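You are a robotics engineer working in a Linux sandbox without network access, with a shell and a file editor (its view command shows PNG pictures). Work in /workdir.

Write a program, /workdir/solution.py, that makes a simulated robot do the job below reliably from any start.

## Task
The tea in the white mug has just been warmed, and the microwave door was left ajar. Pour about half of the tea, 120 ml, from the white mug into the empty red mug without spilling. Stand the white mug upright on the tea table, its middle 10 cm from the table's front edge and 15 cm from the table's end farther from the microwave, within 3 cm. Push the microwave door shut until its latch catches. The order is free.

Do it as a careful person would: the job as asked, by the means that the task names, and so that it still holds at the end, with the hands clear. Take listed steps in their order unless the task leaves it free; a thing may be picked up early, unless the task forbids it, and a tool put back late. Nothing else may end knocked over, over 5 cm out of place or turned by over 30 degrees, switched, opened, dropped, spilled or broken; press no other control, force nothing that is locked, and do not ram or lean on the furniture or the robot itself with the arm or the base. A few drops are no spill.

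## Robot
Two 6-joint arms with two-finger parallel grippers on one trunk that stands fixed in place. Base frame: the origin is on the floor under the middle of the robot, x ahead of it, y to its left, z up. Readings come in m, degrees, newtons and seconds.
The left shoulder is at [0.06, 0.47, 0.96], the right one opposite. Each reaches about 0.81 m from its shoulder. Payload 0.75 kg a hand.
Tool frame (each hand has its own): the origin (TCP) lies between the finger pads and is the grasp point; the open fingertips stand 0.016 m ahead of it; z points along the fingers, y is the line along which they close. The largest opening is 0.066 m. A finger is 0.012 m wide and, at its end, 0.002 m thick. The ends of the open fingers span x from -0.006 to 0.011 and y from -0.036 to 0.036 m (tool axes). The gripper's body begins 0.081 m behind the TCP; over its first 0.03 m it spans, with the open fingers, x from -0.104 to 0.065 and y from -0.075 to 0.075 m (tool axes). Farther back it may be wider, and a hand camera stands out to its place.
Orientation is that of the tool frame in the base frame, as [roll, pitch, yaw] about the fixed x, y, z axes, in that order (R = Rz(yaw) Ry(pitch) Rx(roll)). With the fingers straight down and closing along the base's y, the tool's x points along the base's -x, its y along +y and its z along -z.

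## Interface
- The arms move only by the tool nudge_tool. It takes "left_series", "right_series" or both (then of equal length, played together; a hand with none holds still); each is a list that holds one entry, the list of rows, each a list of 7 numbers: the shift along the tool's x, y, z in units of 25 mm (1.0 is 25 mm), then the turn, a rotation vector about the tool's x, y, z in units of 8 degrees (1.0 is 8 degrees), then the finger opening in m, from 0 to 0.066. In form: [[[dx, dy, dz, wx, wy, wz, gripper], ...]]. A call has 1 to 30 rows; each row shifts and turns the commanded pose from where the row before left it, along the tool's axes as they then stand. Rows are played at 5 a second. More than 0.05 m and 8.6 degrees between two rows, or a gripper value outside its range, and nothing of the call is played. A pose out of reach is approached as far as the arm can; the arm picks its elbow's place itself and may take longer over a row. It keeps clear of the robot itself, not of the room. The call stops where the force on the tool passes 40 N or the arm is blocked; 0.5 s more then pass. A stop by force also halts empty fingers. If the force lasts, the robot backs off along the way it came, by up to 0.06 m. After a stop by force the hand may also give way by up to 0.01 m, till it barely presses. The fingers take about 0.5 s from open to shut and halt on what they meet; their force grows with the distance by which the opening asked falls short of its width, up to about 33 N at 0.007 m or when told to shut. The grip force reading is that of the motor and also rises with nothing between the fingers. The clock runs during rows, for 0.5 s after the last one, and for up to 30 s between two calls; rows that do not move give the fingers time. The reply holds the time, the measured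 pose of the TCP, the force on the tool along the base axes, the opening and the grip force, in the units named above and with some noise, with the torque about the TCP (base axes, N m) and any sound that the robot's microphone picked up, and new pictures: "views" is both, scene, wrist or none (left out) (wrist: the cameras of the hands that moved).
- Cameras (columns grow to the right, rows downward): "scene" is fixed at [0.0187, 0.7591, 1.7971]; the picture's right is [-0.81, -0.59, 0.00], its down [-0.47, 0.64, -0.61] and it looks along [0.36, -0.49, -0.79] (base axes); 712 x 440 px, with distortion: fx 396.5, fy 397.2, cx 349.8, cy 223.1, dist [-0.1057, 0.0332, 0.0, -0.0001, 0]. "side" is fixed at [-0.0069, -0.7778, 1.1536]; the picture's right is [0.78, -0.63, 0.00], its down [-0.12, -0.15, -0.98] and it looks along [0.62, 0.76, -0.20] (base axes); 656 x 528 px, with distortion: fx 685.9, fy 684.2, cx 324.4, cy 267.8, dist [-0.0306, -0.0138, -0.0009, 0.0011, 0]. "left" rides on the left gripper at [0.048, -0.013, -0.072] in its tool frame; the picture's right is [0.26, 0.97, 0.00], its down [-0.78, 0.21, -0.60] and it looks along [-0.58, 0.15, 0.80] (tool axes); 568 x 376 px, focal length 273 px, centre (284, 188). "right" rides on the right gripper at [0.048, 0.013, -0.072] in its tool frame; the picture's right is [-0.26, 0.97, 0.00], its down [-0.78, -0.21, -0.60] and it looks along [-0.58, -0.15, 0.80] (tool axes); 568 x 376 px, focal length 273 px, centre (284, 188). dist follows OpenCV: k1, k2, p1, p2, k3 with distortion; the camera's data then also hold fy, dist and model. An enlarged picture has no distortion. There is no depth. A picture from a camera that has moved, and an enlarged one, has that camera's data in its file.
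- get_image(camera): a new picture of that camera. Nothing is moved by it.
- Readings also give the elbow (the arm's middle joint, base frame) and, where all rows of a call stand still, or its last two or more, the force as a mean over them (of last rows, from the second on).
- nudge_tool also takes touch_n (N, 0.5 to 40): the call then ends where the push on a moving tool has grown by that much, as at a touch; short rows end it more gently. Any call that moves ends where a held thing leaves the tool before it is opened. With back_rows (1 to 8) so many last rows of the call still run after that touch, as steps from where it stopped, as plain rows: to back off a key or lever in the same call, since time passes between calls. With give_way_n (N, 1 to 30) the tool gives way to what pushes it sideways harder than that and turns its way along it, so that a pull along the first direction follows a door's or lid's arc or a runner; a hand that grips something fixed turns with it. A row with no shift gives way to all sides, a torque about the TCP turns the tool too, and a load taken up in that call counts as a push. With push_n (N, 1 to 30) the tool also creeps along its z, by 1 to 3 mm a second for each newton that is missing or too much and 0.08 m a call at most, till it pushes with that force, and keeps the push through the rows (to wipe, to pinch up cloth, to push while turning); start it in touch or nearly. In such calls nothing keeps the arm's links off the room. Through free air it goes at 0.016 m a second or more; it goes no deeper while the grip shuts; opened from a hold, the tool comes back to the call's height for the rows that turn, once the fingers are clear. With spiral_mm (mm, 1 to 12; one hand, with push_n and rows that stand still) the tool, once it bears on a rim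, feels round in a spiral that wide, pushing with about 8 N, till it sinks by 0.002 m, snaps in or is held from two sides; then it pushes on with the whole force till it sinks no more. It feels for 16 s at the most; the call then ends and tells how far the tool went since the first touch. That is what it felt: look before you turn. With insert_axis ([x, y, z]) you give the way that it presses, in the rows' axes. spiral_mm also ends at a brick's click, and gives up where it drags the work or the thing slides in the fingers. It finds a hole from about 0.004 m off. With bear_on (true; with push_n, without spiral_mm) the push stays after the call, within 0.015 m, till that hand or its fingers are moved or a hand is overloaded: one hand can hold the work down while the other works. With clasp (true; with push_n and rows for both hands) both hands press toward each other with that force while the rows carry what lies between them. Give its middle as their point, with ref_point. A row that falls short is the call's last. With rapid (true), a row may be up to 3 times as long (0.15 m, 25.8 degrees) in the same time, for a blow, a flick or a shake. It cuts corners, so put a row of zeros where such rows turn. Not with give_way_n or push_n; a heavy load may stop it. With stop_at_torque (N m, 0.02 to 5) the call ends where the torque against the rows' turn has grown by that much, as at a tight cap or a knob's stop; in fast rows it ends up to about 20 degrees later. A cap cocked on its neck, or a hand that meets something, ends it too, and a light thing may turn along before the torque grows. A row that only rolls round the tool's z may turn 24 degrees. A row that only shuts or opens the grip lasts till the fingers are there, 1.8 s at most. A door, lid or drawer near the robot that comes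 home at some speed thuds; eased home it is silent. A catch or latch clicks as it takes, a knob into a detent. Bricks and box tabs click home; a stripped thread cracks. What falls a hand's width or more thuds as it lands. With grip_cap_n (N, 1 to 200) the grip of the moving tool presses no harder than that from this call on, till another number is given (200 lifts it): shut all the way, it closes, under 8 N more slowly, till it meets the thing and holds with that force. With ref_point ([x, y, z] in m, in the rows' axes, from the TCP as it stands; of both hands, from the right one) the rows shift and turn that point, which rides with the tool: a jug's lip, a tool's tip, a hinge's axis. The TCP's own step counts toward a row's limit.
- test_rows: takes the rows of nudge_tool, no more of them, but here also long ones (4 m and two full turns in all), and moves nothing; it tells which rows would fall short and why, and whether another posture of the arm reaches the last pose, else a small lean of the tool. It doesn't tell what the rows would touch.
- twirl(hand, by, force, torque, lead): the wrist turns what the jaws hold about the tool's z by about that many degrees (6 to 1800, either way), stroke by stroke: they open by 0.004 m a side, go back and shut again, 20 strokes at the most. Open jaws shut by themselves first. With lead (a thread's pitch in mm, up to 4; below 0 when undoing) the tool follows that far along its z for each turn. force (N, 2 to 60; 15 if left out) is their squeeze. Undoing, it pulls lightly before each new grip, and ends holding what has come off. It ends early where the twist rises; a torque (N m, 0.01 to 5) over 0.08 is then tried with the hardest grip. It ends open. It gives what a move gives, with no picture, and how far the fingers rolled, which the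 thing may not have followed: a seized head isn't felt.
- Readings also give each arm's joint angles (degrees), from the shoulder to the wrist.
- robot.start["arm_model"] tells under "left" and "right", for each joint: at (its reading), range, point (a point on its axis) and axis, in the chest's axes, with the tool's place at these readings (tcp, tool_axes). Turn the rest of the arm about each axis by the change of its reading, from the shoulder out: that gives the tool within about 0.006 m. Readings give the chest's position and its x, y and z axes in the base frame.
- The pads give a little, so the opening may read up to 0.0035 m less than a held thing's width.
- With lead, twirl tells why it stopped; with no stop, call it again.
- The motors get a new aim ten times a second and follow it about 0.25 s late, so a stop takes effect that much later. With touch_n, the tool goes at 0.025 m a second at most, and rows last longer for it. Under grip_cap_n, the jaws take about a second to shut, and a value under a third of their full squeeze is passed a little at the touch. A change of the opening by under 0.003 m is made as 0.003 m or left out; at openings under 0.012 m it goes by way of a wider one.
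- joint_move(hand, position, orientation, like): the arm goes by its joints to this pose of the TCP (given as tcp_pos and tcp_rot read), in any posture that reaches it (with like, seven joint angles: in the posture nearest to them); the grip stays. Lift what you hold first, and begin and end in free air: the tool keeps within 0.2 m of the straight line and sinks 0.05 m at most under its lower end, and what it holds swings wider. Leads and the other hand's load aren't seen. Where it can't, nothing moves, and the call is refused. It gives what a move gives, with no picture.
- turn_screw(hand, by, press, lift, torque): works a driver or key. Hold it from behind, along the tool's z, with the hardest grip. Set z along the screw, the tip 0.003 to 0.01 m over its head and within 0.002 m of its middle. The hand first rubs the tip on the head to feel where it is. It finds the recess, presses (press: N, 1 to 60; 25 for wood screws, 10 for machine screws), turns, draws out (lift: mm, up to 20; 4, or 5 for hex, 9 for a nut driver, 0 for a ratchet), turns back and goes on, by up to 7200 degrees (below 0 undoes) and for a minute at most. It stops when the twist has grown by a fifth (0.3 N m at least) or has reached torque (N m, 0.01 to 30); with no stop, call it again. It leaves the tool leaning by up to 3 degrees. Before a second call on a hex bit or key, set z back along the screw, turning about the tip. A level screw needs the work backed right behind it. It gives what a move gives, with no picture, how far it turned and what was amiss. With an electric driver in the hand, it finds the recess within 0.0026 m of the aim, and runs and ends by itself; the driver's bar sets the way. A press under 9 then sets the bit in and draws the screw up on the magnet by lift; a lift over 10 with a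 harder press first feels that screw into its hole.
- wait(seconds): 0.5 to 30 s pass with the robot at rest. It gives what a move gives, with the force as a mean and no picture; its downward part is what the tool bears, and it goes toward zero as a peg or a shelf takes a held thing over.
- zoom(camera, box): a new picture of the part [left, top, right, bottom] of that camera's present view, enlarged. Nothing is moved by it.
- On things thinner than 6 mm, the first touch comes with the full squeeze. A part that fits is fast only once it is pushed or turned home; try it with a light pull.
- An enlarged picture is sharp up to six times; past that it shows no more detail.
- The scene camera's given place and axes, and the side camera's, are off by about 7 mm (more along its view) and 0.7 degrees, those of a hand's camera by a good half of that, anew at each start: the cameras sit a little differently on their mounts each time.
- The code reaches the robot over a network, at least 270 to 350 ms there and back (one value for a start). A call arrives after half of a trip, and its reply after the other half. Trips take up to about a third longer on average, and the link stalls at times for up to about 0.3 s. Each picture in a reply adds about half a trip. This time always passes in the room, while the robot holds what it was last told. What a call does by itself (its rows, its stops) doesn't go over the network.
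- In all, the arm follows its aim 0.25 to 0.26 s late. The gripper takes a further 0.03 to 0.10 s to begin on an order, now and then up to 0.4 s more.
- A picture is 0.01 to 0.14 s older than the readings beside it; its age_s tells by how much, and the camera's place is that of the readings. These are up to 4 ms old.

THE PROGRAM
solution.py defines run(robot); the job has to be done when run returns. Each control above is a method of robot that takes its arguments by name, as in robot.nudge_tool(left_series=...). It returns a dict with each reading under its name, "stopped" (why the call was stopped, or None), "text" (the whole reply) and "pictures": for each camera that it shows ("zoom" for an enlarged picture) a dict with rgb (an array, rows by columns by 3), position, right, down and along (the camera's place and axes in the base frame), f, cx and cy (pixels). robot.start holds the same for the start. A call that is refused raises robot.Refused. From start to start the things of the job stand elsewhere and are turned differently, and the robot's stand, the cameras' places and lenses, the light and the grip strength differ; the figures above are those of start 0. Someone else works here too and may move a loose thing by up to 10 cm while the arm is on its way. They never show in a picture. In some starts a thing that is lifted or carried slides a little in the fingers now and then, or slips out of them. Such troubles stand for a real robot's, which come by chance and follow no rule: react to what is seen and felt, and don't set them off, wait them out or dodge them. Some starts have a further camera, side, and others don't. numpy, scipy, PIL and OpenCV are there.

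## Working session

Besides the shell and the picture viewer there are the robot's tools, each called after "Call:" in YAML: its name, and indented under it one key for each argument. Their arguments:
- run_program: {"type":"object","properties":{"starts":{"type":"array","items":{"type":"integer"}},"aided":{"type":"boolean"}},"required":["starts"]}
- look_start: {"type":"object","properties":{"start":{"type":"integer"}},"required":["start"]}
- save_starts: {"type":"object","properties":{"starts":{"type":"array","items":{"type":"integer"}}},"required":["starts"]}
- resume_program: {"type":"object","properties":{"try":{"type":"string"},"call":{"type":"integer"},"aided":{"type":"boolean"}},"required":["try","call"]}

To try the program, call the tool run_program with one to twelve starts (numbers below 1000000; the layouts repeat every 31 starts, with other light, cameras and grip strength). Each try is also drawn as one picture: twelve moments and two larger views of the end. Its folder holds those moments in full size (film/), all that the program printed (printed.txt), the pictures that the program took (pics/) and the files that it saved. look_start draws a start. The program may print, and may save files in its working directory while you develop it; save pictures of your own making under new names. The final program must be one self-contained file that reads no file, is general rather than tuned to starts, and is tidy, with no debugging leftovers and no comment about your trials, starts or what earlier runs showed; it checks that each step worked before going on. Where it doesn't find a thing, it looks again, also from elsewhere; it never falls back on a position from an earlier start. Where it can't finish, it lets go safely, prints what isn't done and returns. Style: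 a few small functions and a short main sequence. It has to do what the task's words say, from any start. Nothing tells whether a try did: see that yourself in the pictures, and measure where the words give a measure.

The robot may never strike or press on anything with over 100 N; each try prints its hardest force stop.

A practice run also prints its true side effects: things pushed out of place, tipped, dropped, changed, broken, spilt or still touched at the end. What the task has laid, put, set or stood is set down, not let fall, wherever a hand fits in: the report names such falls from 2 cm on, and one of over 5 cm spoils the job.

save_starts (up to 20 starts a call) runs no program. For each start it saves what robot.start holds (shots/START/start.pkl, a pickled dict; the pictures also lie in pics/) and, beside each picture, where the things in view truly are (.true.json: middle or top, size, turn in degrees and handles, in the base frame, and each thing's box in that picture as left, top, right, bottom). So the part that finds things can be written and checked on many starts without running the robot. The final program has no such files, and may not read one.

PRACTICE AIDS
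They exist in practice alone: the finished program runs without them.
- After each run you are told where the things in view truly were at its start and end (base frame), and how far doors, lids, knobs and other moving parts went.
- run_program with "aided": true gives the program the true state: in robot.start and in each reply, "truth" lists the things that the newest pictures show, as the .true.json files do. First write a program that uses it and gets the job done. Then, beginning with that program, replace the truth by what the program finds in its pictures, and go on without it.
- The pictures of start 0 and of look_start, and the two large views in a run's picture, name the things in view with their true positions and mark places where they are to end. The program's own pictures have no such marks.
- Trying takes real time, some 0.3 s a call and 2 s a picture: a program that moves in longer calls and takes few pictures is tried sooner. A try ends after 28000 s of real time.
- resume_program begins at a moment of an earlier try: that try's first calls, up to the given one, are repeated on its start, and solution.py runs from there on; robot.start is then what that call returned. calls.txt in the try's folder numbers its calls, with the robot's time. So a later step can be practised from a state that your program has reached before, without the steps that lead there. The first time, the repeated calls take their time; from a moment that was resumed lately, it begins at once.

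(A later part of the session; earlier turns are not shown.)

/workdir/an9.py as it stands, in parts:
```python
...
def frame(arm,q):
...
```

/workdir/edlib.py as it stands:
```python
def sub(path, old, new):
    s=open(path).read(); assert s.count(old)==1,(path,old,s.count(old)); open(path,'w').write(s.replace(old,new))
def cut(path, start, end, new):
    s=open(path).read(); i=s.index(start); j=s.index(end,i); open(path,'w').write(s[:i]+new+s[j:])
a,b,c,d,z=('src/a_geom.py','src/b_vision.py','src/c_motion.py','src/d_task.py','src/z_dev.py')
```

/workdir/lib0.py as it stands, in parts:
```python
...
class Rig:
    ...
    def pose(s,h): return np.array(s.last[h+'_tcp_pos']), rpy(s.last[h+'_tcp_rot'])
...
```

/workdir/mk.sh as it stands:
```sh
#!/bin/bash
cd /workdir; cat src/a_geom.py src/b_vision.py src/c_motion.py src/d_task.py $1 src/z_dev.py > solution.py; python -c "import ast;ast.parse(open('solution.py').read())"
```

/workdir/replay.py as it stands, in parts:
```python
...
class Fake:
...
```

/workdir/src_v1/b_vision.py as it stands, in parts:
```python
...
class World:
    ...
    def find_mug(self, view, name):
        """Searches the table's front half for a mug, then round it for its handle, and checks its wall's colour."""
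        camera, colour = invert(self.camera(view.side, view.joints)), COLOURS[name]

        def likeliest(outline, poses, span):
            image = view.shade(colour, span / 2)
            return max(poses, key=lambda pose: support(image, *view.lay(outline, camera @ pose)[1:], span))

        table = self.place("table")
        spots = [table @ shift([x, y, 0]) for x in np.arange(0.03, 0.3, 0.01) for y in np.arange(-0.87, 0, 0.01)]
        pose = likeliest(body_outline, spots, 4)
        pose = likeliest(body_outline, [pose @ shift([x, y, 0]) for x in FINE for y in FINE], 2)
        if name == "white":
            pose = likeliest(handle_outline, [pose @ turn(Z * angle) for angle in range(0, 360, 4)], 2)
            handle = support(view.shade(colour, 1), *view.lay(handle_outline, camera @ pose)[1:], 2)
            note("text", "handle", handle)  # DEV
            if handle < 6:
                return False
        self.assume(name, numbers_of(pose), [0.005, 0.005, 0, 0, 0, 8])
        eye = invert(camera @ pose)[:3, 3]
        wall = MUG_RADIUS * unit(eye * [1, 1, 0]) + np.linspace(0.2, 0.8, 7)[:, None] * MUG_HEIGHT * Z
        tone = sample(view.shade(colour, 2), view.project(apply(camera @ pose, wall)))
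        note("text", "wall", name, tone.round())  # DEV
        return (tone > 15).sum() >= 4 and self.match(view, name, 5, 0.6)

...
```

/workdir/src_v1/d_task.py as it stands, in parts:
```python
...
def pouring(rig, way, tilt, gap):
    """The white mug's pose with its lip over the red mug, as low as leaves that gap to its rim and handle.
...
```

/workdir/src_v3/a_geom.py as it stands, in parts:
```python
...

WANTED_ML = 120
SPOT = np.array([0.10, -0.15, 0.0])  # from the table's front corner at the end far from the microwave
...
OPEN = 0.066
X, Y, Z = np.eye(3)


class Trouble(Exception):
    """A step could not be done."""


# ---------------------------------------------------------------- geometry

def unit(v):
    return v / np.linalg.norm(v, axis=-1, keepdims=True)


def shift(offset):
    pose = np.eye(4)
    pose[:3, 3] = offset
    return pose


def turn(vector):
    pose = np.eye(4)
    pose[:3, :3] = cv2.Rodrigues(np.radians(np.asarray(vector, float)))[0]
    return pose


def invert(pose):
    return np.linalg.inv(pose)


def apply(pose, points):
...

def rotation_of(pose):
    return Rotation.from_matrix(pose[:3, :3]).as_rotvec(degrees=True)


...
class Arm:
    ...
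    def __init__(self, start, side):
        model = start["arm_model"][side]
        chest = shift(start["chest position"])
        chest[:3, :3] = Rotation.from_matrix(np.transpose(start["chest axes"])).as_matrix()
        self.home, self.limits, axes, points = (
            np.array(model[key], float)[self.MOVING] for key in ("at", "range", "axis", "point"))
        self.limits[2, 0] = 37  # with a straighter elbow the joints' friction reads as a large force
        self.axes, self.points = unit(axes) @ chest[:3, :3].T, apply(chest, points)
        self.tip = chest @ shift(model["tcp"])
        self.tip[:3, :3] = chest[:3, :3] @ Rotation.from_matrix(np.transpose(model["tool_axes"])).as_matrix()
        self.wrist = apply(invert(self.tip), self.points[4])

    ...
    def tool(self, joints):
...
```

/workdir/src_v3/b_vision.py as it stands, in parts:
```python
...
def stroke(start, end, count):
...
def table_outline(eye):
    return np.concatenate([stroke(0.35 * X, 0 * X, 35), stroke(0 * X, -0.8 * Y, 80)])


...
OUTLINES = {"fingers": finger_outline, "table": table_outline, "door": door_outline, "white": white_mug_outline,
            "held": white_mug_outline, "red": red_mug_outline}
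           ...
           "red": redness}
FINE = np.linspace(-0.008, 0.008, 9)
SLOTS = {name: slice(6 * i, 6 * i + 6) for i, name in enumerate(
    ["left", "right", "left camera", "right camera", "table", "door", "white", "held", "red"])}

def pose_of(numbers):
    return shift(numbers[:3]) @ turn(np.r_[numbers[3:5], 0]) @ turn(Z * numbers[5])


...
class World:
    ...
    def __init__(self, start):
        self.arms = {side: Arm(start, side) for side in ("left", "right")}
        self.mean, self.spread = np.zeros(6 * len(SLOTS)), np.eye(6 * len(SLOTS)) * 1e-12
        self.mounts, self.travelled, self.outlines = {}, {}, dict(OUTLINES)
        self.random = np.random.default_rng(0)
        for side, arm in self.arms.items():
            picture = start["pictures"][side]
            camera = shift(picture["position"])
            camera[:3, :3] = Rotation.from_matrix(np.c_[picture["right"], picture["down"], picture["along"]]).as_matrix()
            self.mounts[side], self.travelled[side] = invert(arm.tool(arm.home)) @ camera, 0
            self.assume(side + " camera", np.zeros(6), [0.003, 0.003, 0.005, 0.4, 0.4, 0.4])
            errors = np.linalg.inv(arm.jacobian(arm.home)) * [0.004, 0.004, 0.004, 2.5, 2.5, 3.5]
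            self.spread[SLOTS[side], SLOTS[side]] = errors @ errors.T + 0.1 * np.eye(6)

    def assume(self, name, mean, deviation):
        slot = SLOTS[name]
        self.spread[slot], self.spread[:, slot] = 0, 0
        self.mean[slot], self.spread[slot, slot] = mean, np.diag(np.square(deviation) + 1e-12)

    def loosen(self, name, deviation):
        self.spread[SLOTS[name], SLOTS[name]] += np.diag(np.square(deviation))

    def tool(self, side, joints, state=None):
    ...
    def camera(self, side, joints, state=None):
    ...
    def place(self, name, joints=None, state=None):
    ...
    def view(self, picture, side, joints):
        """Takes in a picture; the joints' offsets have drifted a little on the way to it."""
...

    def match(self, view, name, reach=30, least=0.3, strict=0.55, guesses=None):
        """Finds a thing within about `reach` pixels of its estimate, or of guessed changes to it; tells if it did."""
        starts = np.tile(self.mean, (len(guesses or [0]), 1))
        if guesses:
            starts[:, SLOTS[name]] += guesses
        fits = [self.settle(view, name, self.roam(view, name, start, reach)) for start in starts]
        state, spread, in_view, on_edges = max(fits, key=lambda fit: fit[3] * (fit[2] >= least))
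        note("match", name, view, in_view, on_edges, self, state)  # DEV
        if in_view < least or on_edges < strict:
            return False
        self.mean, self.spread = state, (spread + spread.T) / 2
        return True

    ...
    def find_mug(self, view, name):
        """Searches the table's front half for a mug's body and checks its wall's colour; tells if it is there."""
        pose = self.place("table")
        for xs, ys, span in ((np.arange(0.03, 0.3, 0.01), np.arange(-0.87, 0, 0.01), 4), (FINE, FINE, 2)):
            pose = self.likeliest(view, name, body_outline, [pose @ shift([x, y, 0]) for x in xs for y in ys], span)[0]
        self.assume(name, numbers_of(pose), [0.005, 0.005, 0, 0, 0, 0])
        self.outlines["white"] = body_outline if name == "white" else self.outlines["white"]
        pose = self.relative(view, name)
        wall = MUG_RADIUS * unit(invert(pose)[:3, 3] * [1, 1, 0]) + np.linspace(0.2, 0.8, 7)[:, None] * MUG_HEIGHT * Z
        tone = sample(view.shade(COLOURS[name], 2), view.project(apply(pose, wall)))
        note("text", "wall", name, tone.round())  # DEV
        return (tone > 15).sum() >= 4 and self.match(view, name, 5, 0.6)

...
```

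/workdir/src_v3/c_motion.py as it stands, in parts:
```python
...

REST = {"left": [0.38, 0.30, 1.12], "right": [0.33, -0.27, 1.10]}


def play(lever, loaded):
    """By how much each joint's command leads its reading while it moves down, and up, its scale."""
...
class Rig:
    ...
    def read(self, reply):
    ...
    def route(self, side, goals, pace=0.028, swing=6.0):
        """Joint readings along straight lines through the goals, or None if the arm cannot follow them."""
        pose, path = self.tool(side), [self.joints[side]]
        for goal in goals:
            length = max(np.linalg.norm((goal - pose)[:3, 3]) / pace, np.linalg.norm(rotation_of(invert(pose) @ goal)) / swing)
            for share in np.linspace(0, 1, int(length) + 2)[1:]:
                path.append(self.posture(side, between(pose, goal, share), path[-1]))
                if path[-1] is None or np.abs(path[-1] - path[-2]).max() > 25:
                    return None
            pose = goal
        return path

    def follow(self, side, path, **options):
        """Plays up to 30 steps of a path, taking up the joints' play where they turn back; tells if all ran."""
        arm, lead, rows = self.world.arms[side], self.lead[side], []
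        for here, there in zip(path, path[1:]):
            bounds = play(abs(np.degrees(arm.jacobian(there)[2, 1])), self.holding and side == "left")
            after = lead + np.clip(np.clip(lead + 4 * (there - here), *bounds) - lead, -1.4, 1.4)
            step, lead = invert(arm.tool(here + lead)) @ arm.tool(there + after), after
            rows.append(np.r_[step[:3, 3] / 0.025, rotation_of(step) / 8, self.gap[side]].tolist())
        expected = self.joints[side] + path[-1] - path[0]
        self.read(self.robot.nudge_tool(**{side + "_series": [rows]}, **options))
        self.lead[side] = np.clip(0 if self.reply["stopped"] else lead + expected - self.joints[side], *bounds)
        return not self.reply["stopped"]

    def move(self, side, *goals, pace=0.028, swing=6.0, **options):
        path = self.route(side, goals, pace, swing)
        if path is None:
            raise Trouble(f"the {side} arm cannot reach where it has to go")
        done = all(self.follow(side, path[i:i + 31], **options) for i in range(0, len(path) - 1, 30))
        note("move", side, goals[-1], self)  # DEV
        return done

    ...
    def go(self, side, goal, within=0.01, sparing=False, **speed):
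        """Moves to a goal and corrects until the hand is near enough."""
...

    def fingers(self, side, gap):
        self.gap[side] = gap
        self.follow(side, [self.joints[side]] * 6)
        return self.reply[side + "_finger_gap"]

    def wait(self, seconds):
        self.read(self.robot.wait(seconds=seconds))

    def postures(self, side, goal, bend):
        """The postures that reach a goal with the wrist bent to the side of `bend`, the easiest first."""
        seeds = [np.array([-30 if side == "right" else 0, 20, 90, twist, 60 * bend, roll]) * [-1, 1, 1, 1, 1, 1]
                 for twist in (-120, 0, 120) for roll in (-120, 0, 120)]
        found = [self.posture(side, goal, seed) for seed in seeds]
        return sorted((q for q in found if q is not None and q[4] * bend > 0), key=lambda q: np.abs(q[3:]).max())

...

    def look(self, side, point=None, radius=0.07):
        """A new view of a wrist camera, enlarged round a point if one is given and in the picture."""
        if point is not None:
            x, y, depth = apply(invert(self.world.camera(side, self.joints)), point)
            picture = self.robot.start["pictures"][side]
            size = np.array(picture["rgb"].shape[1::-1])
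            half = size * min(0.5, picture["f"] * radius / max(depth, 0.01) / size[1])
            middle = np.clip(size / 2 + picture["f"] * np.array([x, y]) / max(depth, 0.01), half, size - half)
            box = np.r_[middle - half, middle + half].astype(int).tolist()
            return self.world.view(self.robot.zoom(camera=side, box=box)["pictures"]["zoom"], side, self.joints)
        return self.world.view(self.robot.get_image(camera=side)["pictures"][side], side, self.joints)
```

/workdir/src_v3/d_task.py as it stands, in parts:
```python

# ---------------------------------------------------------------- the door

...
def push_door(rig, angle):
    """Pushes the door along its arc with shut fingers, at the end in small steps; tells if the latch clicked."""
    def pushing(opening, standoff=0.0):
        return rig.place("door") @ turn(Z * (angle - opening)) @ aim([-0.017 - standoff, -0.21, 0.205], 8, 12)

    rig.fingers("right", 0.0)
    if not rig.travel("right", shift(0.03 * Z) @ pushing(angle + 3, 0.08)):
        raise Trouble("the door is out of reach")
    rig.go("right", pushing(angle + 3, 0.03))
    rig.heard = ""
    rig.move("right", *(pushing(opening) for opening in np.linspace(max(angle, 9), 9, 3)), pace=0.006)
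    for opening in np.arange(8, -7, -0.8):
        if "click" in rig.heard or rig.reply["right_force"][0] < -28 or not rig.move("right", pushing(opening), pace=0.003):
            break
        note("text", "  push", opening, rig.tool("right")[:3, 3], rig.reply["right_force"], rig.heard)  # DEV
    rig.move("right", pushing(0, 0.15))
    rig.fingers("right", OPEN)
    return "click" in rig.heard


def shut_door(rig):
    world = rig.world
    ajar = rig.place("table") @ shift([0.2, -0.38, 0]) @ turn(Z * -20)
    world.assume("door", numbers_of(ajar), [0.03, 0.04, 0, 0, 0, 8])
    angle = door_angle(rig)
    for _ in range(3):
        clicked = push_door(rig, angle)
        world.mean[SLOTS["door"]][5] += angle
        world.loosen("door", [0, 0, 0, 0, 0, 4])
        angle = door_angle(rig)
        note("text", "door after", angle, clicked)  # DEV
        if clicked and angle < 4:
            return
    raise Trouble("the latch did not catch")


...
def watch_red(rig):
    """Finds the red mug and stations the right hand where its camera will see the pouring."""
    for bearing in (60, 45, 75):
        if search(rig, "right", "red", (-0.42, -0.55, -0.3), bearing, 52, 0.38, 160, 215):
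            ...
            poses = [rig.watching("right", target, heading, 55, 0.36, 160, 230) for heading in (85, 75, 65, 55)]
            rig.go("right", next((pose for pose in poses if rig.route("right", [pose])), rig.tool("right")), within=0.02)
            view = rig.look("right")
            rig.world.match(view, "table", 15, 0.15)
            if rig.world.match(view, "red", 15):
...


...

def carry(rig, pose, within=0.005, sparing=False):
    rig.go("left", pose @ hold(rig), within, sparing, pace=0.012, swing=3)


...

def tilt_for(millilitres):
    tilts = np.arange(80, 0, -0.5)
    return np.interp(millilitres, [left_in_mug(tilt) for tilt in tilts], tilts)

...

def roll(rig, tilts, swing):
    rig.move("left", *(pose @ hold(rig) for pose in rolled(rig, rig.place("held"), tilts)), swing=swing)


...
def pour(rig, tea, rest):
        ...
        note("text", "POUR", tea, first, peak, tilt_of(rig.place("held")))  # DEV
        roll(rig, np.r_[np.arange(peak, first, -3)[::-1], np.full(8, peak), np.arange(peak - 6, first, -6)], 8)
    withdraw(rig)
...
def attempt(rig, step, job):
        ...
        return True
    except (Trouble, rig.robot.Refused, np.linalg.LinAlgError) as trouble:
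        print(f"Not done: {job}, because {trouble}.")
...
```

```bash
cd /workdir && cat > ed.py <<'E'
from edlib import *
cut(a, 'WANTED_ML = 120', 'class Trouble', '''X, Y, Z = np.eye(3)

# The job. The table's frame lies at its front corner, at the end far from the microwave.
WANTED_ML = 120
SPOT = np.array([0.10, -0.15, 0.0])

# The things' sizes. A mug's frame lies under its body, with x towards the handle; the door's lies under its hinge.
TABLE_TOP, TABLE_EDGING = 0.78, 0.003
DOOR_WIDTH, DOOR_FOOT = 0.32, 0.013
MUG_RADIUS, MUG_FOOT, MUG_HEIGHT, MUG_BORE, MUG_FLOOR = 0.0392, 0.0379, 0.0938, 0.0348, 0.006
MIDDLES = np.array([[0, 0, 0], [0.019, 0, 0]])  # of a mug's body alone, and of body and handle
HANDLE = np.array([(44, 0, 77.7), (52.5, 0, 79.1), (60.1, 0, 75.7), (67.9, 0, 67.1), (70.8, 0, 56.1),
                   (69.4, 0, 45.5), (62.9, 0, 33.5), (54.7, 0, 22.9), (46.7, 0, 17.7)]) / 1000
HANDLE_HALF_THICK, HANDLE_HALF_WIDE = 0.0048, 0.0071

# The hands.
FINGER = np.array([(-18.8, 37.7, -33.3), (-1.1, 33, 16.7), (8.5, 33, 16.7), (8.5, 34.9, 16.7),
                   (14.5, 47.8, -13.3)]) / 1000  # corners of an open finger, in the tool's frame
OPEN = 0.066
HANDLE_GAP = (0.004, 0.014)  # least and greatest opening of fingers that hold the handle
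REST = {"left": [0.38, 0.30, 1.12], "right": [0.33, -0.27, 1.10]}  # free air, where a hand can turn over

# Carrying and pouring.
CARRY_HEIGHT, LEAN = 0.125, 20
OVERTILT = 5  # tea stands a little over the lip, and a short stroke ends before all of that has run out


''')
sub(a, '''def unit(v):
    return v / np.linalg.norm(v, axis=-1, keepdims=True)''', '''def unit(vector):
    return vector / np.linalg.norm(vector, axis=-1, keepdims=True)''')
sub(a, '''def rotation_of(pose):''', '''def frame(position, axes):
    return shift(position) @ turn(Rotation.from_matrix(np.transpose(axes)).as_rotvec(degrees=True))


def rotation_of(pose):''')
sub(a, '''        chest = shift(start["chest position"])
        chest[:3, :3] = Rotation.from_matrix(np.transpose(start["chest axes"])).as_matrix()
''', '''        chest = frame(start["chest position"], start["chest axes"])
''')
sub(a, '''        self.tip = chest @ shift(model["tcp"])
        self.tip[:3, :3] = chest[:3, :3] @ Rotation.from_matrix(np.transpose(model["tool_axes"])).as_matrix()
''', '''        self.tip = chest @ frame(model["tcp"], model["tool_axes"])
''')
sub(b, '''            camera = shift(picture["position"])
            camera[:3, :3] = Rotation.from_matrix(np.c_[picture["right"], picture["down"], picture["along"]]).as_matrix()
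''', '''            camera = frame(picture["position"], [picture["right"], picture["down"], picture["along"]])
''')
sub(b, '''    return np.concatenate([stroke(0.35 * X, 0 * X, 35), stroke(0 * X, -0.8 * Y, 80)])''',
'''    corner = TABLE_EDGING * (X - Y)
    return np.concatenate([stroke(corner + 0.35 * X, corner, 35), stroke(corner, corner - 0.8 * Y, 80)])''')
sub(b, '''FINE = np.linspace(-0.008, 0.008, 9)
''', '''# The share of an outline that has to lie on edges; the red mug's white rim shows none against the white mug.
CLEAR = {name: 0.42 if name == "red" else 0.55 for name in OUTLINES}
''')
sub(b, 'least=0.3, strict=0.55, guesses=None', 'least=0.3, strict=None, guesses=None')
sub(b, 'on_edges < strict:', 'on_edges < (strict or CLEAR[name]):')
sub(b, '''        pose = self.place("table")
        for xs, ys, span in ((np.arange(0.03, 0.3, 0.01), np.arange(-0.87, 0, 0.01), 4), (FINE, FINE, 2)):''',
'''        pose, fine = self.place("table"), np.linspace(-0.008, 0.008, 9)
        for xs, ys, span in ((np.arange(0.03, 0.3, 0.01), np.arange(-0.87, 0, 0.01), 4), (fine, fine, 2)):''')
sub(b, '''        self.outlines["white"] = body_outline if name == "white" else self.outlines["white"]
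''', '''        if name == "white":
            self.outlines["white"] = body_outline
''')
sub(b, '''def pose_of(numbers):
''', '''def pose_of(numbers):
    """The pose for six numbers of the estimate: place, lean about x and y, and heading."""
''')
sub(b, '''    def assume(self, name, mean, deviation):
''', '''    def assume(self, name, mean, deviation):
        """Sets anew where a thing is looked for, and how widely."""
''')
sub(b, '''    def loosen(self, name, deviation):
''', '''    def loosen(self, name, deviation):
        """Allows that a thing has moved by about this much."""
''')
sub(c, '''REST = {"left": [0.38, 0.30, 1.12], "right": [0.33, -0.27, 1.10]}


''', '')
sub(c, '''            length = max(np.linalg.norm((goal - pose)[:3, 3]) / pace, np.linalg.norm(rotation_of(invert(pose) @ goal)) / swing)
            for share in np.linspace(0, 1, int(length) + 2)[1:]:''', '''            way, angle = np.linalg.norm([(goal - pose)[:3, 3], rotation_of(invert(pose) @ goal)], axis=1)
            for share in np.linspace(0, 1, int(max(way / pace, angle / swing)) + 2)[1:]:''')
sub(c, '''    def move(self, side, *goals, pace=0.028, swing=6.0, **options):
''', '''    def move(self, side, *goals, pace=0.028, swing=6.0):
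        """Moves through the goals, by at most `pace` and `swing` a row; tells if nothing stopped the arm."""
''')
sub(c, 'path[i:i + 31], **options)', 'path[i:i + 31])')
sub(c, 'def follow(self, side, path, **options):', 'def follow(self, side, path):')
sub(c, '[rows]}, **options))', '[rows]}))')
sub(c, '''    def wait(self, seconds):
        self.read(self.robot.wait(seconds=seconds))

''', '')
sub(c, '''    def fingers(self, side, gap):
''', '''    def fingers(self, side, gap):
        """Asks for an opening and tells the one reached."""
''')
sub(c, '''        seeds = [np.array([-30 if side == "right" else 0, 20, 90, twist, 60 * bend, roll]) * [-1, 1, 1, 1, 1, 1]
                 for twist in (-120, 0, 120) for roll in (-120, 0, 120)]''', '''        seeds = [np.array([30 if side == "right" else 0, 20, 90, twist, 60 * bend, spin])
                 for twist in (-120, 0, 120) for spin in (-120, 0, 120)]''')
cut(c, '    def look(self', 'return self.world.view(self.robot.get_image', '''    def look(self, side, point=None, radius=0.07):
        """A new view of a wrist camera, enlarged round a point if one is given."""
        if point is None:
            return self.world.view(self.robot.get_image(camera=side)["pictures"][side], side, self.joints)
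        x, y, depth = apply(invert(self.world.camera(side, self.joints)), point)
        picture = self.robot.start["pictures"][side]
        size, scale = np.array(picture["rgb"].shape[1::-1]), picture["f"] / max(depth, 0.01)
        half = size * min(0.5, scale * radius / size[1])
        middle = np.clip(size / 2 + scale * np.array([x, y]), half, size - half)
        box = np.r_[middle - half, middle + half].astype(int).tolist()
        return self.world.view(self.robot.zoom(camera=side, box=box)["pictures"]["zoom"], side, self.joints)
@@''')
s=open(c).read(); open(c,'w').write(s[:s.index('@@')]+'\n')
sub(d, 'np.full(8, peak)', 'np.full(7, peak)')
sub(d, 'np.linalg.LinAlgError', 'ValueError')
sub(d, '# ---------------------------------------------------------------- the door', '# ---------------------------------------------------------------- the table and the door')
sub(d, '''def shut_door(rig):
''', '''def shut_door(rig):
    """Pushes the door until its latch is heard to click and it is seen to be shut."""
''')
sub(d, '''def carry(rig, pose, within=0.005, sparing=False):
''', '''def carry(rig, pose, within=0.005, sparing=False):
    """Brings the held mug gently to a pose."""
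''')
sub(d, '''def tilt_for(millilitres):
''', '''def tilt_for(millilitres):
    """The tilt at which so much tea just reaches the lip."""
''')
sub(d, '''def roll(rig, tilts, swing):
''', '''def roll(rig, tilts, swing):
    """Takes the held mug through these tilts by the wrist alone."""
''')
E
python ed.py && cat > fin.sh <<'E'
#!/bin/bash
# final build: no development lines
cd /workdir; cat src/a_geom.py src/b_vision.py src/c_motion.py src/d_task.py | grep -v '# DEV$' > solution.py
python -c "import ast;ast.parse(open('solution.py').read())"; grep -nE 'note\(|say\(|traceback|DEV' solution.py; awk 'length>120{print FILENAME":"FNR": long"}' solution.py; wc -l solution.py
E
chmod +x fin.sh && ./fin.sh && (python -m pyflakes solution.py || true) && grep -n "rig.wait\|\.wait(" solution.py; ./mk.sh && python - <<'E'
from devlib import *
from replay import *
src=open('solution.py').read().split('# ---------------- development')[0]
out=[]
g={'note':lambda k,*a: out.append((a[0],round(a[2],2),round(a[3],2))) if k=='match' else None,'say':print,'traceback':__import__('traceback')}; exec(src,g); f=Fake('034_start171')
try: g['run'](f)
except Done: print('diverged at',f.i)
print(f.i,len(f.log),out)
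E
```

```text
solution.py:682: long
solution.py:724: long
1048 solution.py
diverged at 47
47 77 [('fingers', np.float64(1.0), np.float64(0.87)), ('fingers', np.float64(1.0), np.float64(0.88)), ('table', np.float64(0.69), np.float64(0.98)), ('table', np.float64(0.43), np.float64(0.98)), ('table', np.float64(0.46), np.float64(0.93)), ('door', np.float64(0.75), np.float64(0.85)), ('table', np.float64(0.45), np.float64(0.92)), ('door', np.float64(0.75), np.float64(0.83)), ('table', np.float64(0.65), np.float64(0.99)), ('red', np.float64(1.0), np.float64(0.79)), ('table', np.float64(0.67), np.float64(0.95)), ('red', np.float64(1.0), np.float64(0.75)), ('table', np.float64(0.33), np.float64(0.91)), ('white', np.float64(1.0), np.float64(0.88)), ('white', np.float64(1.0), np.float64(0.86)), ('white', np.float64(1.0), np.float64(0.82)), ('white', np.float64(0.61), np.float64(0.85)), ('white', np.float64(0.83), np.float64(0.8)), ('white', np.float64(0.75), np.float64(0.68))]
python3.13: No module named pyflakes
```

```bash
cd /workdir && cat > ed.py <<'E'
from edlib import *
sub(d, '''        if "click" in rig.heard or rig.reply["right_force"][0] < -28 or not rig.move("right", pushing(opening), pace=0.003):
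            break''', '''        home = "click" in rig.heard or rig.reply["right_force"][0] < -28
        if home or not rig.move("right", pushing(opening), pace=0.003):
            break''')
sub(d, '''            rig.go("right", next((pose for pose in poses if rig.route("right", [pose])), rig.tool("right")), within=0.02)
''', '''            station = next((pose for pose in poses if rig.route("right", [pose])), rig.tool("right"))
            rig.go("right", station, within=0.02)
''')
E
python ed.py && ./fin.sh && ./mk.sh
```

```text
1050 solution.py
```

Call:
run_program:
  starts: [182,187,188,189,190,192,193,195,196,203,211,214]

```text
start 182: the program ran to its end; ended at 160 s after 89 calls; force stops 0; side effects: none; picture: runs/036_start182/film.png
truly, at the start (base frame, m): mug middle [0.546, 0.204, 0.827], turned -180.0 degrees; mug middle [0.502, 0.11, 0.827], turned -180.0 degrees; tea table top [0.56, 0.05, 0.78], turned 90.0 degrees; microwave door middle [0.602, -0.029, 0.916], turned to 20.0 degrees (shut 0.0, open 100.0); teaspoon middle [0.51, -0.07, 0.787], turned -90.0 degrees; microwave power dial middle [0.631, -0.253, 0.967], turned to 180.0 degrees (shut 0.0, open 180.0); microwave timer dial middle [0.631, -0.253, 0.874], turned to 0.0 degrees (shut 0.0, open 300.0)
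truly, at the end (base frame, m): mug middle [0.539, 0.353, 0.827], turned 163.0 degrees; mug middle [0.502, 0.11, 0.827], turned -180.0 degrees; tea table top [0.56, 0.05, 0.78], turned 90.0 degrees; microwave door middle [0.658, -0.034, 0.916], turned to -0.0 degrees (shut 0.0, open 100.0); microwave power dial middle [0.631, -0.253, 0.967], turned to 180.0 degrees (shut 0.0, open 180.0); mug middle [0.8, -0.032, 1.087], turned 90.0 degrees; teaspoon middle [0.51, -0.07, 0.787], turned -90.0 degrees; microwave timer dial middle [0.631, -0.253, 0.874], turned to 0.0 degrees (shut 0.0, open 300.0); microwave turntable middle [0.794, -0.042, 0.828], turned to 0.0 degrees (shut 0.0, open 90.0); kettle switch middle [0.713, 0.293, 0.818], turned to 0.0 degrees (shut 0.0, open 14.0); sponge middle [0.611, -0.324, 0.796]
truly, parts that move: microwave door turns from 0 (shut) to 100 (open) degrees: 20 at the start, -0 to 20 on the way, -0 at the end; microwave power dial turns from 0 (shut) to 180 (open) degrees: 180 at the start, 180 to 180 on the way, 180 at the end; microwave timer dial turns from 0 (shut) to 300 (open) degrees: 0 at the start, 0 to 0 on the way, 0 at the end; kettle lid turns from 0 (shut) to 82 (open) degrees: -0 at the start, -0 to -0 on the way, -0 at the end; kettle switch turns from 0 (shut) to 14 (open) degrees: 0 at the start, 0 to 0 on the way, 0 at the end; microwave turntable turns from 0 (shut) to 90 (open) degrees: 0 at the start, 0 to 0 on the way, 0 at the end

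start 187: the program ran to its end; ended at 148 s after 80 calls; force stops 0; side effects: none; picture: runs/036_start187/film.png
truly, at the start (base frame, m): mug middle [0.498, 0.325, 0.827], turned 180.0 degrees; mug middle [0.555, 0.089, 0.827], turned -75.0 degrees; tea table top [0.56, 0.05, 0.78], turned 90.0 degrees; microwave door middle [0.602, -0.029, 0.916], turned to 20.0 degrees (shut 0.0, open 100.0); teaspoon middle [0.51, -0.099, 0.787], turned -90.0 degrees; microwave power dial middle [0.63, -0.253, 0.967], turned to 180.0 degrees (shut 0.0, open 180.0); microwave timer dial middle [0.63, -0.253, 0.874], turned to 0.0 degrees (shut 0.0, open 300.0)
truly, at the end (base frame, m): mug middle [0.541, 0.349, 0.827], turned 173.0 degrees; mug middle [0.555, 0.089, 0.827], turned -75.0 degrees; tea table top [0.56, 0.05, 0.78], turned 90.0 degrees; microwave door middle [0.658, -0.034, 0.916], turned to -0.0 degrees (shut 0.0, open 100.0); microwave power dial middle [0.63, -0.253, 0.967], turned to 180.0 degrees (shut 0.0, open 180.0); mug middle [0.8, -0.032, 1.087], turned 90.0 degrees; teaspoon middle [0.51, -0.099, 0.787], turned -90.0 degrees; microwave timer dial middle [0.63, -0.253, 0.874], turned to 0.0 degrees (shut 0.0, open 300.0); microwave turntable middle [0.793, -0.042, 0.828], turned to 0.0 degrees (shut 0.0, open 90.0); kettle switch middle [0.713, 0.293, 0.818], turned to 0.0 degrees (shut 0.0, open 14.0); sponge middle [0.611, -0.324, 0.796]; kettle lid middle [0.811, 0.345, 0.995], turned to -0.0 degrees (shut 0.0, open 82.0)
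truly, parts that move: microwave door turns from 0 (shut) to 100 (open) degrees: 20 at the start, -0 to 20 on the way, -0 at the end; microwave power dial turns from 0 (shut) to 180 (open) degrees: 180 at the start, 180 to 180 on the way, 180 at the end; microwave timer dial turns from 0 (shut) to 300 (open) degrees: 0 at the start, 0 to 0 on the way, 0 at the end; kettle lid turns from 0 (shut) to 82 (open) degrees: -0 at the start, -0 to -0 on the way, -0 at the end; kettle switch turns from 0 (shut) to 14 (open) degrees: 0 at the start, 0 to 0 on the way, 0 at the end; microwave turntable turns from 0 (shut) to 90 (open) degrees: 0 at the start, 0 to 0 on the way, 0 at the end

start 188: the program ran to its end; ended at 146 s after 81 calls; force stops 0; side effects: none; picture: runs/036_start188/film.png
truly, at the start (base frame, m): mug middle [0.52, 0.268, 0.827], turned -180.0 degrees; mug middle [0.558, 0.093, 0.827], turned 46.0 degrees; microwave door middle [0.602, -0.079, 0.916], turned to 20.0 degrees (shut 0.0, open 100.0); teaspoon middle [0.51, -0.156, 0.787], turned -90.0 degrees; microwave power dial middle [0.631, -0.303, 0.967], turned to 180.0 degrees (shut 0.0, open 180.0)
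truly, at the end (base frame, m): mug middle [0.546, 0.301, 0.827], turned -179.0 degrees; mug middle [0.558, 0.093, 0.827], turned 46.0 degrees; tea table top [0.56, 0.0, 0.78], turned 90.0 degrees; microwave door middle [0.658, -0.084, 0.916], turned to -0.0 degrees (shut 0.0, open 100.0); mug middle [0.8, -0.082, 1.087], turned 90.0 degrees; microwave power dial middle [0.631, -0.303, 0.967], turned to 180.0 degrees (shut 0.0, open 180.0); teaspoon middle [0.51, -0.156, 0.787], turned -90.0 degrees; microwave timer dial middle [0.631, -0.303, 0.874], turned to 0.0 degrees (shut 0.0, open 300.0); microwave turntable middle [0.794, -0.092, 0.828], turned to 0.0 degrees (shut 0.0, open 90.0); kettle switch middle [0.713, 0.243, 0.818], turned to 0.0 degrees (shut 0.0, open 14.0)
truly, parts that move: microwave door turns from 0 (shut) to 100 (open) degrees: 20 at the start, -0 to 20 on the way, -0 at the end; microwave power dial turns from 0 (shut) to 180 (open) degrees: 180 at the start, 180 to 180 on the way, 180 at the end; kettle lid turns from 0 (shut) to 82 (open) degrees: -0 at the start, -0 to -0 on the way, -0 at the end; kettle switch turns from 0 (shut) to 14 (open) degrees: 0 at the start, 0 to 0 on the way, 0 at the end; microwave timer dial turns from 0 (shut) to 300 (open) degrees: 0 at the start, 0 to 0 on the way, 0 at the end; microwave turntable turns from 0 (shut) to 90 (open) degrees: 0 at the start, 0 to 0 on the way, 0 at the end

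start 189: the program ran to its end; ended at 166 s after 95 calls; force stops 0; side effects: none; picture: runs/036_start189/film.png
truly, at the start (base frame, m): mug middle [0.526, 0.192, 0.827], turned 180.0 degrees; mug middle [0.504, 0.025, 0.827], turned -14.0 degrees; tea table top [0.56, 0.05, 0.78], turned 90.0 degrees; microwave door middle [0.602, -0.029, 0.916], turned to 20.0 degrees (shut 0.0, open 100.0); microwave power dial middle [0.63, -0.253, 0.967], turned to 180.0 degrees (shut 0.0, open 180.0); teaspoon middle [0.51, -0.186, 0.787], turned -90.0 degrees; microwave timer dial middle [0.63, -0.253, 0.874], turned to 0.0 degrees (shut 0.0, open 300.0); sponge middle [0.611, -0.324, 0.796]
truly, at the end (base frame, m): mug middle [0.549, 0.336, 0.827], turned -177.0 degrees; mug middle [0.504, 0.025, 0.827], turned -14.0 degrees; tea table top [0.56, 0.05, 0.78], turned 90.0 degrees; microwave door middle [0.658, -0.034, 0.916], turned to -0.0 degrees (shut 0.0, open 100.0); microwave power dial middle [0.63, -0.253, 0.967], turned to 180.0 degrees (shut 0.0, open 180.0); microwave timer dial middle [0.63, -0.253, 0.874], turned to 0.0 degrees (shut 0.0, open 300.0); teaspoon middle [0.51, -0.186, 0.787], turned -90.0 degrees; mug middle [0.8, -0.032, 1.087], turned 90.0 degrees; sponge middle [0.611, -0.324, 0.796]; kettle switch middle [0.713, 0.293, 0.818], turned to 0.0 degrees (shut 0.0, open 14.0)
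truly, parts that move: microwave door turns from 0 (shut) to 100 (open) degrees: 20 at the start, -0 to 20 on the way, -0 at the end; microwave power dial turns from 0 (shut) to 180 (open) degrees: 180 at the start, 180 to 180 on the way, 180 at the end; microwave timer dial turns from 0 (shut) to 300 (open) degrees: 0 at the start, 0 to 0 on the way, 0 at the end; kettle lid turns from 0 (shut) to 82 (open) degrees: -0 at the start, -0 to -0 on the way, -0 at the end; kettle switch turns from 0 (shut) to 14 (open) degrees: 0 at the start, 0 to 0 on the way, 0 at the end; microwave turntable turns from 0 (shut) to 90 (open) degrees: 0 at the start, 0 to 0 on the way, 0 at the end

start 190: the program ran to its end; ended at 150 s after 83 calls; force stops 0; side effects: none; picture: runs/036_start190/film.png
truly, at the start (base frame, m): mug middle [0.501, 0.23, 0.827], turned 180.0 degrees; mug middle [0.516, 0.06, 0.827], turned -21.0 degrees; tea table top [0.56, 0.05, 0.78], turned 90.0 degrees; microwave door middle [0.602, -0.029, 0.916], turned to 20.0 degrees (shut 0.0, open 100.0); teaspoon middle [0.51, -0.119, 0.787], turned -90.0 degrees; microwave power dial middle [0.63, -0.253, 0.967], turned to 180.0 degrees (shut 0.0, open 180.0); microwave timer dial middle [0.63, -0.253, 0.874], turned to 0.0 degrees (shut 0.0, open 300.0)
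truly, at the end (base frame, m): mug middle [0.541, 0.343, 0.827], turned 174.0 degrees; mug middle [0.516, 0.06, 0.827], turned -21.0 degrees; tea table top [0.56, 0.05, 0.78], turned 90.0 degrees; microwave door middle [0.658, -0.034, 0.916], turned to -0.0 degrees (shut 0.0, open 100.0); microwave power dial middle [0.63, -0.253, 0.967], turned to 180.0 degrees (shut 0.0, open 180.0); teaspoon middle [0.51, -0.119, 0.787], turned -90.0 degrees; microwave timer dial middle [0.63, -0.253, 0.874], turned to 0.0 degrees (shut 0.0, open 300.0); mug middle [0.8, -0.032, 1.087], turned 90.0 degrees; kettle switch middle [0.713, 0.293, 0.818], turned to 0.0 degrees (shut 0.0, open 14.0); sponge middle [0.611, -0.324, 0.796]; microwave turntable middle [0.793, -0.042, 0.828], turned to 0.0 degrees (shut 0.0, open 90.0); kettle lid middle [0.811, 0.345, 0.995], turned to -0.0 degrees (shut 0.0, open 82.0)
truly, parts that move: microwave door turns from 0 (shut) to 100 (open) degrees: 20 at the start, -0 to 20 on the way, -0 at the end; microwave power dial turns from 0 (shut) to 180 (open) degrees: 180 at the start, 180 to 180 on the way, 180 at the end; microwave timer dial turns from 0 (shut) to 300 (open) degrees: 0 at the start, 0 to 0 on the way, 0 at the end; kettle lid turns from 0 (shut) to 82 (open) degrees: -0 at the start, -0 to -0 on the way, -0 at the end; kettle switch turns from 0 (shut) to 14 (open) degrees: 0 at the start, 0 to 0 on the way, 0 at the end; microwave turntable turns from 0 (shut) to 90 (open) degrees: 0 at the start, 0 to 0 on the way, 0 at the end

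start 192: the program ran to its end; ended at 181 s after 92 calls; force stops 0; side effects: none; picture: runs/036_start192/film.png
truly, at the start (base frame, m): mug middle [0.547, 0.238, 0.827], turned -180.0 degrees; mug middle [0.569, 0.119, 0.827], turned -97.0 degrees; tea table top [0.56, 0.05, 0.78], turned 90.0 degrees; microwave door middle [0.602, -0.029, 0.916], turned to 20.0 degrees (shut 0.0, open 100.0); teaspoon middle [0.51, -0.168, 0.787], turned -90.0 degrees; microwave power dial middle [0.631, -0.253, 0.967], turned to 180.0 degrees (shut 0.0, open 180.0); microwave timer dial middle [0.631, -0.253, 0.874], turned to 0.0 degrees (shut 0.0, open 300.0)
truly, at the end (base frame, m): mug middle [0.544, 0.344, 0.827], turned 178.0 degrees; mug middle [0.511, 0.13, 0.827], turned -99.0 degrees; tea table top [0.56, 0.05, 0.78], turned 90.0 degrees; microwave door middle [0.658, -0.034, 0.916], turned to -0.0 degrees (shut 0.0, open 100.0); mug middle [0.8, -0.032, 1.087], turned 90.0 degrees; microwave power dial middle [0.631, -0.253, 0.967], turned to 180.0 degrees (shut 0.0, open 180.0); teaspoon middle [0.51, -0.168, 0.787], turned -90.0 degrees; microwave timer dial middle [0.631, -0.253, 0.874], turned to 0.0 degrees (shut 0.0, open 300.0); kettle switch middle [0.713, 0.293, 0.818], turned to 0.0 degrees (shut 0.0, open 14.0); microwave turntable middle [0.794, -0.042, 0.828], turned to 0.0 degrees (shut 0.0, open 90.0); kettle lid middle [0.81, 0.345, 0.995], turned to -0.0 degrees (shut 0.0, open 82.0)
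truly, parts that move: microwave door turns from 0 (shut) to 100 (open) degrees: 20 at the start, 0 to 20 on the way, -0 at the end; microwave power dial turns from 0 (shut) to 180 (open) degrees: 180 at the start, 180 to 180 on the way, 180 at the end; microwave timer dial turns from 0 (shut) to 300 (open) degrees: 0 at the start, 0 to 0 on the way, 0 at the end; kettle lid turns from 0 (shut) to 82 (open) degrees: -0 at the start, -0 to -0 on the way, -0 at the end; kettle switch turns from 0 (shut) to 14 (open) degrees: 0 at the start, 0 to 0 on the way, 0 at the end; microwave turntable turns from 0 (shut) to 90 (open) degrees: 0 at the start, 0 to 0 on the way, 0 at the end

start 193: the program ran to its end; ended at 169 s after 94 calls; force stops 0; side effects: none; picture: runs/036_start193/film.png
truly, at the start (base frame, m): mug middle [0.534, 0.212, 0.827], turned 180.0 degrees; mug middle [0.513, -0.05, 0.827], turned -23.0 degrees; tea table top [0.56, -0.05, 0.78], turned 90.0 degrees; microwave door middle [0.602, -0.129, 0.916], turned to 20.0 degrees (shut 0.0, open 100.0); teaspoon middle [0.51, -0.2, 0.787], turned -90.0 degrees; microwave power dial middle [0.63, -0.353, 0.967], turned to 180.0 degrees (shut 0.0, open 180.0)
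truly, at the end (base frame, m): mug middle [0.546, 0.243, 0.827], turned 176.0 degrees; mug middle [0.513, -0.05, 0.827], turned -23.0 degrees; tea table top [0.56, -0.05, 0.78], turned 90.0 degrees; microwave door middle [0.658, -0.134, 0.916], turned to -0.0 degrees (shut 0.0, open 100.0); microwave power dial middle [0.63, -0.353, 0.967], turned to 180.0 degrees (shut 0.0, open 180.0); teaspoon middle [0.51, -0.2, 0.787], turned -90.0 degrees; microwave timer dial middle [0.63, -0.353, 0.874], turned to 0.0 degrees (shut 0.0, open 300.0); mug middle [0.8, -0.132, 1.087], turned 90.0 degrees; sponge middle [0.611, -0.424, 0.796]; kettle switch middle [0.713, 0.193, 0.818], turned to 0.0 degrees (shut 0.0, open 14.0)
truly, parts that move: microwave door turns from 0 (shut) to 100 (open) degrees: 20 at the start, -0 to 20 on the way, -0 at the end; microwave power dial turns from 0 (shut) to 180 (open) degrees: 180 at the start, 180 to 180 on the way, 180 at the end; kettle lid turns from 0 (shut) to 82 (open) degrees: -0 at the start, -0 to -0 on the way, -0 at the end; kettle switch turns from 0 (shut) to 14 (open) degrees: 0 at the start, 0 to 0 on the way, 0 at the end; microwave timer dial turns from 0 (shut) to 300 (open) degrees: 0 at the start, 0 to 0 on the way, 0 at the end; microwave turntable turns from 0 (shut) to 90 (open) degrees: 0 at the start, 0 to 0 on the way, 0 at the end

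start 195: the program ran to its end; ended at 165 s after 87 calls; force stops 0; side effects: none; picture: runs/036_start195/film.png
truly, at the start (base frame, m): mug middle [0.548, 0.394, 0.827], turned 180.0 degrees; mug middle [0.565, 0.145, 0.827], turned -153.0 degrees; tea table top [0.61, 0.05, 0.78], turned 90.0 degrees; microwave door middle [0.652, -0.029, 0.916], turned to 20.0 degrees (shut 0.0, open 100.0); teaspoon middle [0.602, -0.03, 0.787], turned -90.0 degrees
truly, at the end (base frame, m): mug middle [0.599, 0.342, 0.827], turned -179.0 degrees; mug middle [0.565, 0.145, 0.827], turned -153.0 degrees; tea table top [0.61, 0.05, 0.78], turned 90.0 degrees; microwave door middle [0.708, -0.034, 0.916], turned to -0.0 degrees (shut 0.0, open 100.0); mug middle [0.85, -0.032, 1.087], turned 90.0 degrees; microwave power dial middle [0.68, -0.253, 0.967], turned to 180.0 degrees (shut 0.0, open 180.0); teaspoon middle [0.602, -0.03, 0.787], turned -90.0 degrees; microwave timer dial middle [0.68, -0.253, 0.874], turned to 0.0 degrees (shut 0.0, open 300.0); microwave turntable middle [0.843, -0.042, 0.828], turned to 0.0 degrees (shut 0.0, open 90.0); kettle switch middle [0.763, 0.293, 0.818], turned to 0.0 degrees (shut 0.0, open 14.0); kettle lid middle [0.861, 0.345, 0.995], turned to -0.0 degrees (shut 0.0, open 82.0)
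truly, parts that move: microwave door turns from 0 (shut) to 100 (open) degrees: 20 at the start, -0 to 20 on the way, -0 at the end; kettle switch turns from 0 (shut) to 14 (open) degrees: 0 at the start, 0 to 0 on the way, 0 at the end; kettle lid turns from 0 (shut) to 82 (open) degrees: -0 at the start, -0 to -0 on the way, -0 at the end; microwave power dial turns from 0 (shut) to 180 (open) degrees: 180 at the start, 180 to 180 on the way, 180 at the end; microwave timer dial turns from 0 (shut) to 300 (open) degrees: 0 at the start, 0 to 0 on the way, 0 at the end; microwave turntable turns from 0 (shut) to 90 (open) degrees: 0 at the start, 0 to 0 on the way, 0 at the end

start 196: the program ran to its end; ended at 163 s after 95 calls; force stops 0; side effects: none; picture: runs/036_start196/film.png
truly, at the start (base frame, m): mug middle [0.557, 0.288, 0.827], turned 180.0 degrees; mug middle [0.534, 0.119, 0.827], turned 59.0 degrees; tea table top [0.56, 0.0, 0.78], turned 90.0 degrees; microwave door middle [0.602, -0.079, 0.916], turned to 20.0 degrees (shut 0.0, open 100.0); teaspoon middle [0.51, -0.109, 0.787], turned -90.0 degrees; microwave power dial middle [0.63, -0.303, 0.967], turned to 180.0 degrees (shut 0.0, open 180.0)
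truly, at the end (base frame, m): mug middle [0.543, 0.298, 0.827], turned 180.0 degrees; mug middle [0.534, 0.119, 0.827], turned 59.0 degrees; tea table top [0.56, 0.0, 0.78], turned 90.0 degrees; microwave door middle [0.658, -0.084, 0.916], turned to -0.0 degrees (shut 0.0, open 100.0); mug middle [0.8, -0.082, 1.087], turned 90.0 degrees; microwave power dial middle [0.63, -0.303, 0.967], turned to 180.0 degrees (shut 0.0, open 180.0); teaspoon middle [0.51, -0.109, 0.787], turned -90.0 degrees; microwave timer dial middle [0.63, -0.303, 0.874], turned to 0.0 degrees (shut 0.0, open 300.0); microwave turntable middle [0.793, -0.092, 0.828], turned to 0.0 degrees (shut 0.0, open 90.0); kettle switch middle [0.713, 0.243, 0.818], turned to 0.0 degrees (shut 0.0, open 14.0)
truly, parts that move: microwave door turns from 0 (shut) to 100 (open) degrees: 20 at the start, -0 to 20 on the way, -0 at the end; microwave power dial turns from 0 (shut) to 180 (open) degrees: 180 at the start, 180 to 180 on the way, 180 at the end; kettle lid turns from 0 (shut) to 82 (open) degrees: -0 at the start, -0 to -0 on the way, -0 at the end; kettle switch turns from 0 (shut) to 14 (open) degrees: 0 at the start, 0 to 0 on the way, 0 at the end; microwave timer dial turns from 0 (shut) to 300 (open) degrees: 0 at the start, 0 to 0 on the way, 0 at the end; microwave turntable turns from 0 (shut) to 90 (open) degrees: 0 at the start, 0 to 0 on the way, 0 at the end

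start 203: the program ran to its end; ended at 158 s after 78 calls; force stops 0; side effects: none; picture: runs/036_start203/film.png
truly, at the start (base frame, m): mug middle [0.552, 0.245, 0.827], turned 180.0 degrees; mug middle [0.572, 0.008, 0.827], turned 64.0 degrees; tea table top [0.56, -0.05, 0.78], turned 90.0 degrees; microwave door middle [0.602, -0.129, 0.916], turned to 20.0 degrees (shut 0.0, open 100.0); teaspoon middle [0.51, -0.178, 0.787], turned -90.0 degrees; microwave power dial middle [0.63, -0.353, 0.967], turned to 180.0 degrees (shut 0.0, open 180.0)
truly, at the end (base frame, m): mug middle [0.544, 0.253, 0.827], turned 170.0 degrees; mug middle [0.572, 0.008, 0.827], turned 64.0 degrees; tea table top [0.56, -0.05, 0.78], turned 90.0 degrees; microwave door middle [0.658, -0.134, 0.916], turned to -0.0 degrees (shut 0.0, open 100.0); microwave power dial middle [0.63, -0.353, 0.967], turned to 180.0 degrees (shut 0.0, open 180.0); mug middle [0.8, -0.132, 1.087], turned 90.0 degrees; microwave timer dial middle [0.63, -0.353, 0.874], turned to 0.0 degrees (shut 0.0, open 300.0); teaspoon middle [0.51, -0.178, 0.787], turned -90.0 degrees; microwave turntable middle [0.793, -0.142, 0.828], turned to 0.0 degrees (shut 0.0, open 90.0); kettle switch middle [0.713, 0.193, 0.818], turned to 0.0 degrees (shut 0.0, open 14.0); sponge middle [0.611, -0.424, 0.796]
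truly, parts that move: microwave door turns from 0 (shut) to 100 (open) degrees: 20 at the start, -0 to 20 on the way, -0 at the end; microwave power dial turns from 0 (shut) to 180 (open) degrees: 180 at the start, 180 to 180 on the way, 180 at the end; kettle lid turns from 0 (shut) to 82 (open) degrees: -0 at the start, -0 to -0 on the way, -0 at the end; kettle switch turns from 0 (shut) to 14 (open) degrees: 0 at the start, 0 to 0 on the way, 0 at the end; microwave timer dial turns from 0 (shut) to 300 (open) degrees: 0 at the start, 0 to 0 on the way, 0 at the end; microwave turntable turns from 0 (shut) to 90 (open) degrees: 0 at the start, 0 to 0 on the way, 0 at the end

start 211: the program ran to its end; ended at 187 s after 95 calls; force stops 0; side effects: none; picture: runs/036_start211/film.png
truly, at the start (base frame, m): mug middle [0.6, 0.262, 0.827], turned 180.0 degrees; mug middle [0.617, 0.067, 0.827], turned -101.0 degrees; tea table top [0.61, 0.05, 0.78], turned 90.0 degrees; microwave door middle [0.652, -0.029, 0.916], turned to 20.0 degrees (shut 0.0, open 100.0); teaspoon middle [0.56, -0.137, 0.787], turned -90.0 degrees; microwave power dial middle [0.68, -0.253, 0.967], turned to 180.0 degrees (shut 0.0, open 180.0)
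truly, at the end (base frame, m): mug middle [0.598, 0.344, 0.827], turned -175.0 degrees; mug middle [0.617, 0.067, 0.827], turned -100.0 degrees; tea table top [0.61, 0.05, 0.78], turned 90.0 degrees; microwave door middle [0.708, -0.034, 0.916], turned to -0.0 degrees (shut 0.0, open 100.0); microwave power dial middle [0.68, -0.253, 0.967], turned to 180.0 degrees (shut 0.0, open 180.0); mug middle [0.85, -0.032, 1.087], turned 90.0 degrees; microwave timer dial middle [0.68, -0.253, 0.874], turned to 0.0 degrees (shut 0.0, open 300.0); teaspoon middle [0.56, -0.137, 0.787], turned -90.0 degrees; microwave turntable middle [0.843, -0.042, 0.828], turned to 0.0 degrees (shut 0.0, open 90.0); sponge middle [0.661, -0.324, 0.796]; kettle switch middle [0.763, 0.293, 0.818], turned to 0.0 degrees (shut 0.0, open 14.0); kettle lid middle [0.861, 0.345, 0.995], turned to -0.0 degrees (shut 0.0, open 82.0)
truly, parts that move: microwave door turns from 0 (shut) to 100 (open) degrees: 20 at the start, -0 to 20 on the way, -0 at the end; microwave power dial turns from 0 (shut) to 180 (open) degrees: 180 at the start, 180 to 180 on the way, 180 at the end; kettle switch turns from 0 (shut) to 14 (open) degrees: 0 at the start, 0 to 0 on the way, 0 at the end; kettle lid turns from 0 (shut) to 82 (open) degrees: -0 at the start, -0 to -0 on the way, -0 at the end; microwave timer dial turns from 0 (shut) to 300 (open) degrees: 0 at the start, 0 to 0 on the way, 0 at the end; microwave turntable turns from 0 (shut) to 90 (open) degrees: 0 at the start, 0 to 0 on the way, 0 at the end

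start 214: the program ran to its end; ended at 167 s after 83 calls; force stops 0; side effects: none; picture: runs/036_start214/film.png
truly, at the start (base frame, m): mug middle [0.507, 0.215, 0.827], turned 180.0 degrees; mug middle [0.534, -0.041, 0.827], turned -102.0 degrees; tea table top [0.56, 0.0, 0.78], turned 90.0 degrees; microwave door middle [0.602, -0.079, 0.916], turned to 20.0 degrees (shut 0.0, open 100.0); teaspoon middle [0.51, -0.219, 0.787], turned -90.0 degrees; microwave power dial middle [0.63, -0.303, 0.967], turned to 180.0 degrees (shut 0.0, open 180.0)
truly, at the end (base frame, m): mug middle [0.54, 0.299, 0.827], turned 174.0 degrees; mug middle [0.534, -0.041, 0.827], turned -102.0 degrees; tea table top [0.56, 0.0, 0.78], turned 90.0 degrees; microwave door middle [0.658, -0.084, 0.916], turned to -0.0 degrees (shut 0.0, open 100.0); microwave power dial middle [0.63, -0.303, 0.967], turned to 180.0 degrees (shut 0.0, open 180.0); microwave timer dial middle [0.63, -0.303, 0.874], turned to 0.0 degrees (shut 0.0, open 300.0); mug middle [0.8, -0.082, 1.087], turned 90.0 degrees; teaspoon middle [0.51, -0.219, 0.787], turned -90.0 degrees; sponge middle [0.611, -0.374, 0.796]; microwave turntable middle [0.793, -0.092, 0.828], turned to 0.0 degrees (shut 0.0, open 90.0); kettle switch middle [0.713, 0.243, 0.818], turned to 0.0 degrees (shut 0.0, open 14.0)
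truly, parts that move: microwave door turns from 0 (shut) to 100 (open) degrees: 20 at the start, -0 to 20 on the way, -0 at the end; microwave power dial turns from 0 (shut) to 180 (open) degrees: 180 at the start, 180 to 180 on the way, 180 at the end; kettle lid turns from 0 (shut) to 82 (open) degrees: -0 at the start, -0 to -0 on the way, -0 at the end; kettle switch turns from 0 (shut) to 14 (open) degrees: 0 at the start, 0 to 0 on the way, 0 at the end; microwave timer dial turns from 0 (shut) to 300 (open) degrees: 0 at the start, 0 to 0 on the way, 0 at the end; microwave turntable turns from 0 (shut) to 90 (open) degrees: 0 at the start, 0 to 0 on the way, 0 at the end
```

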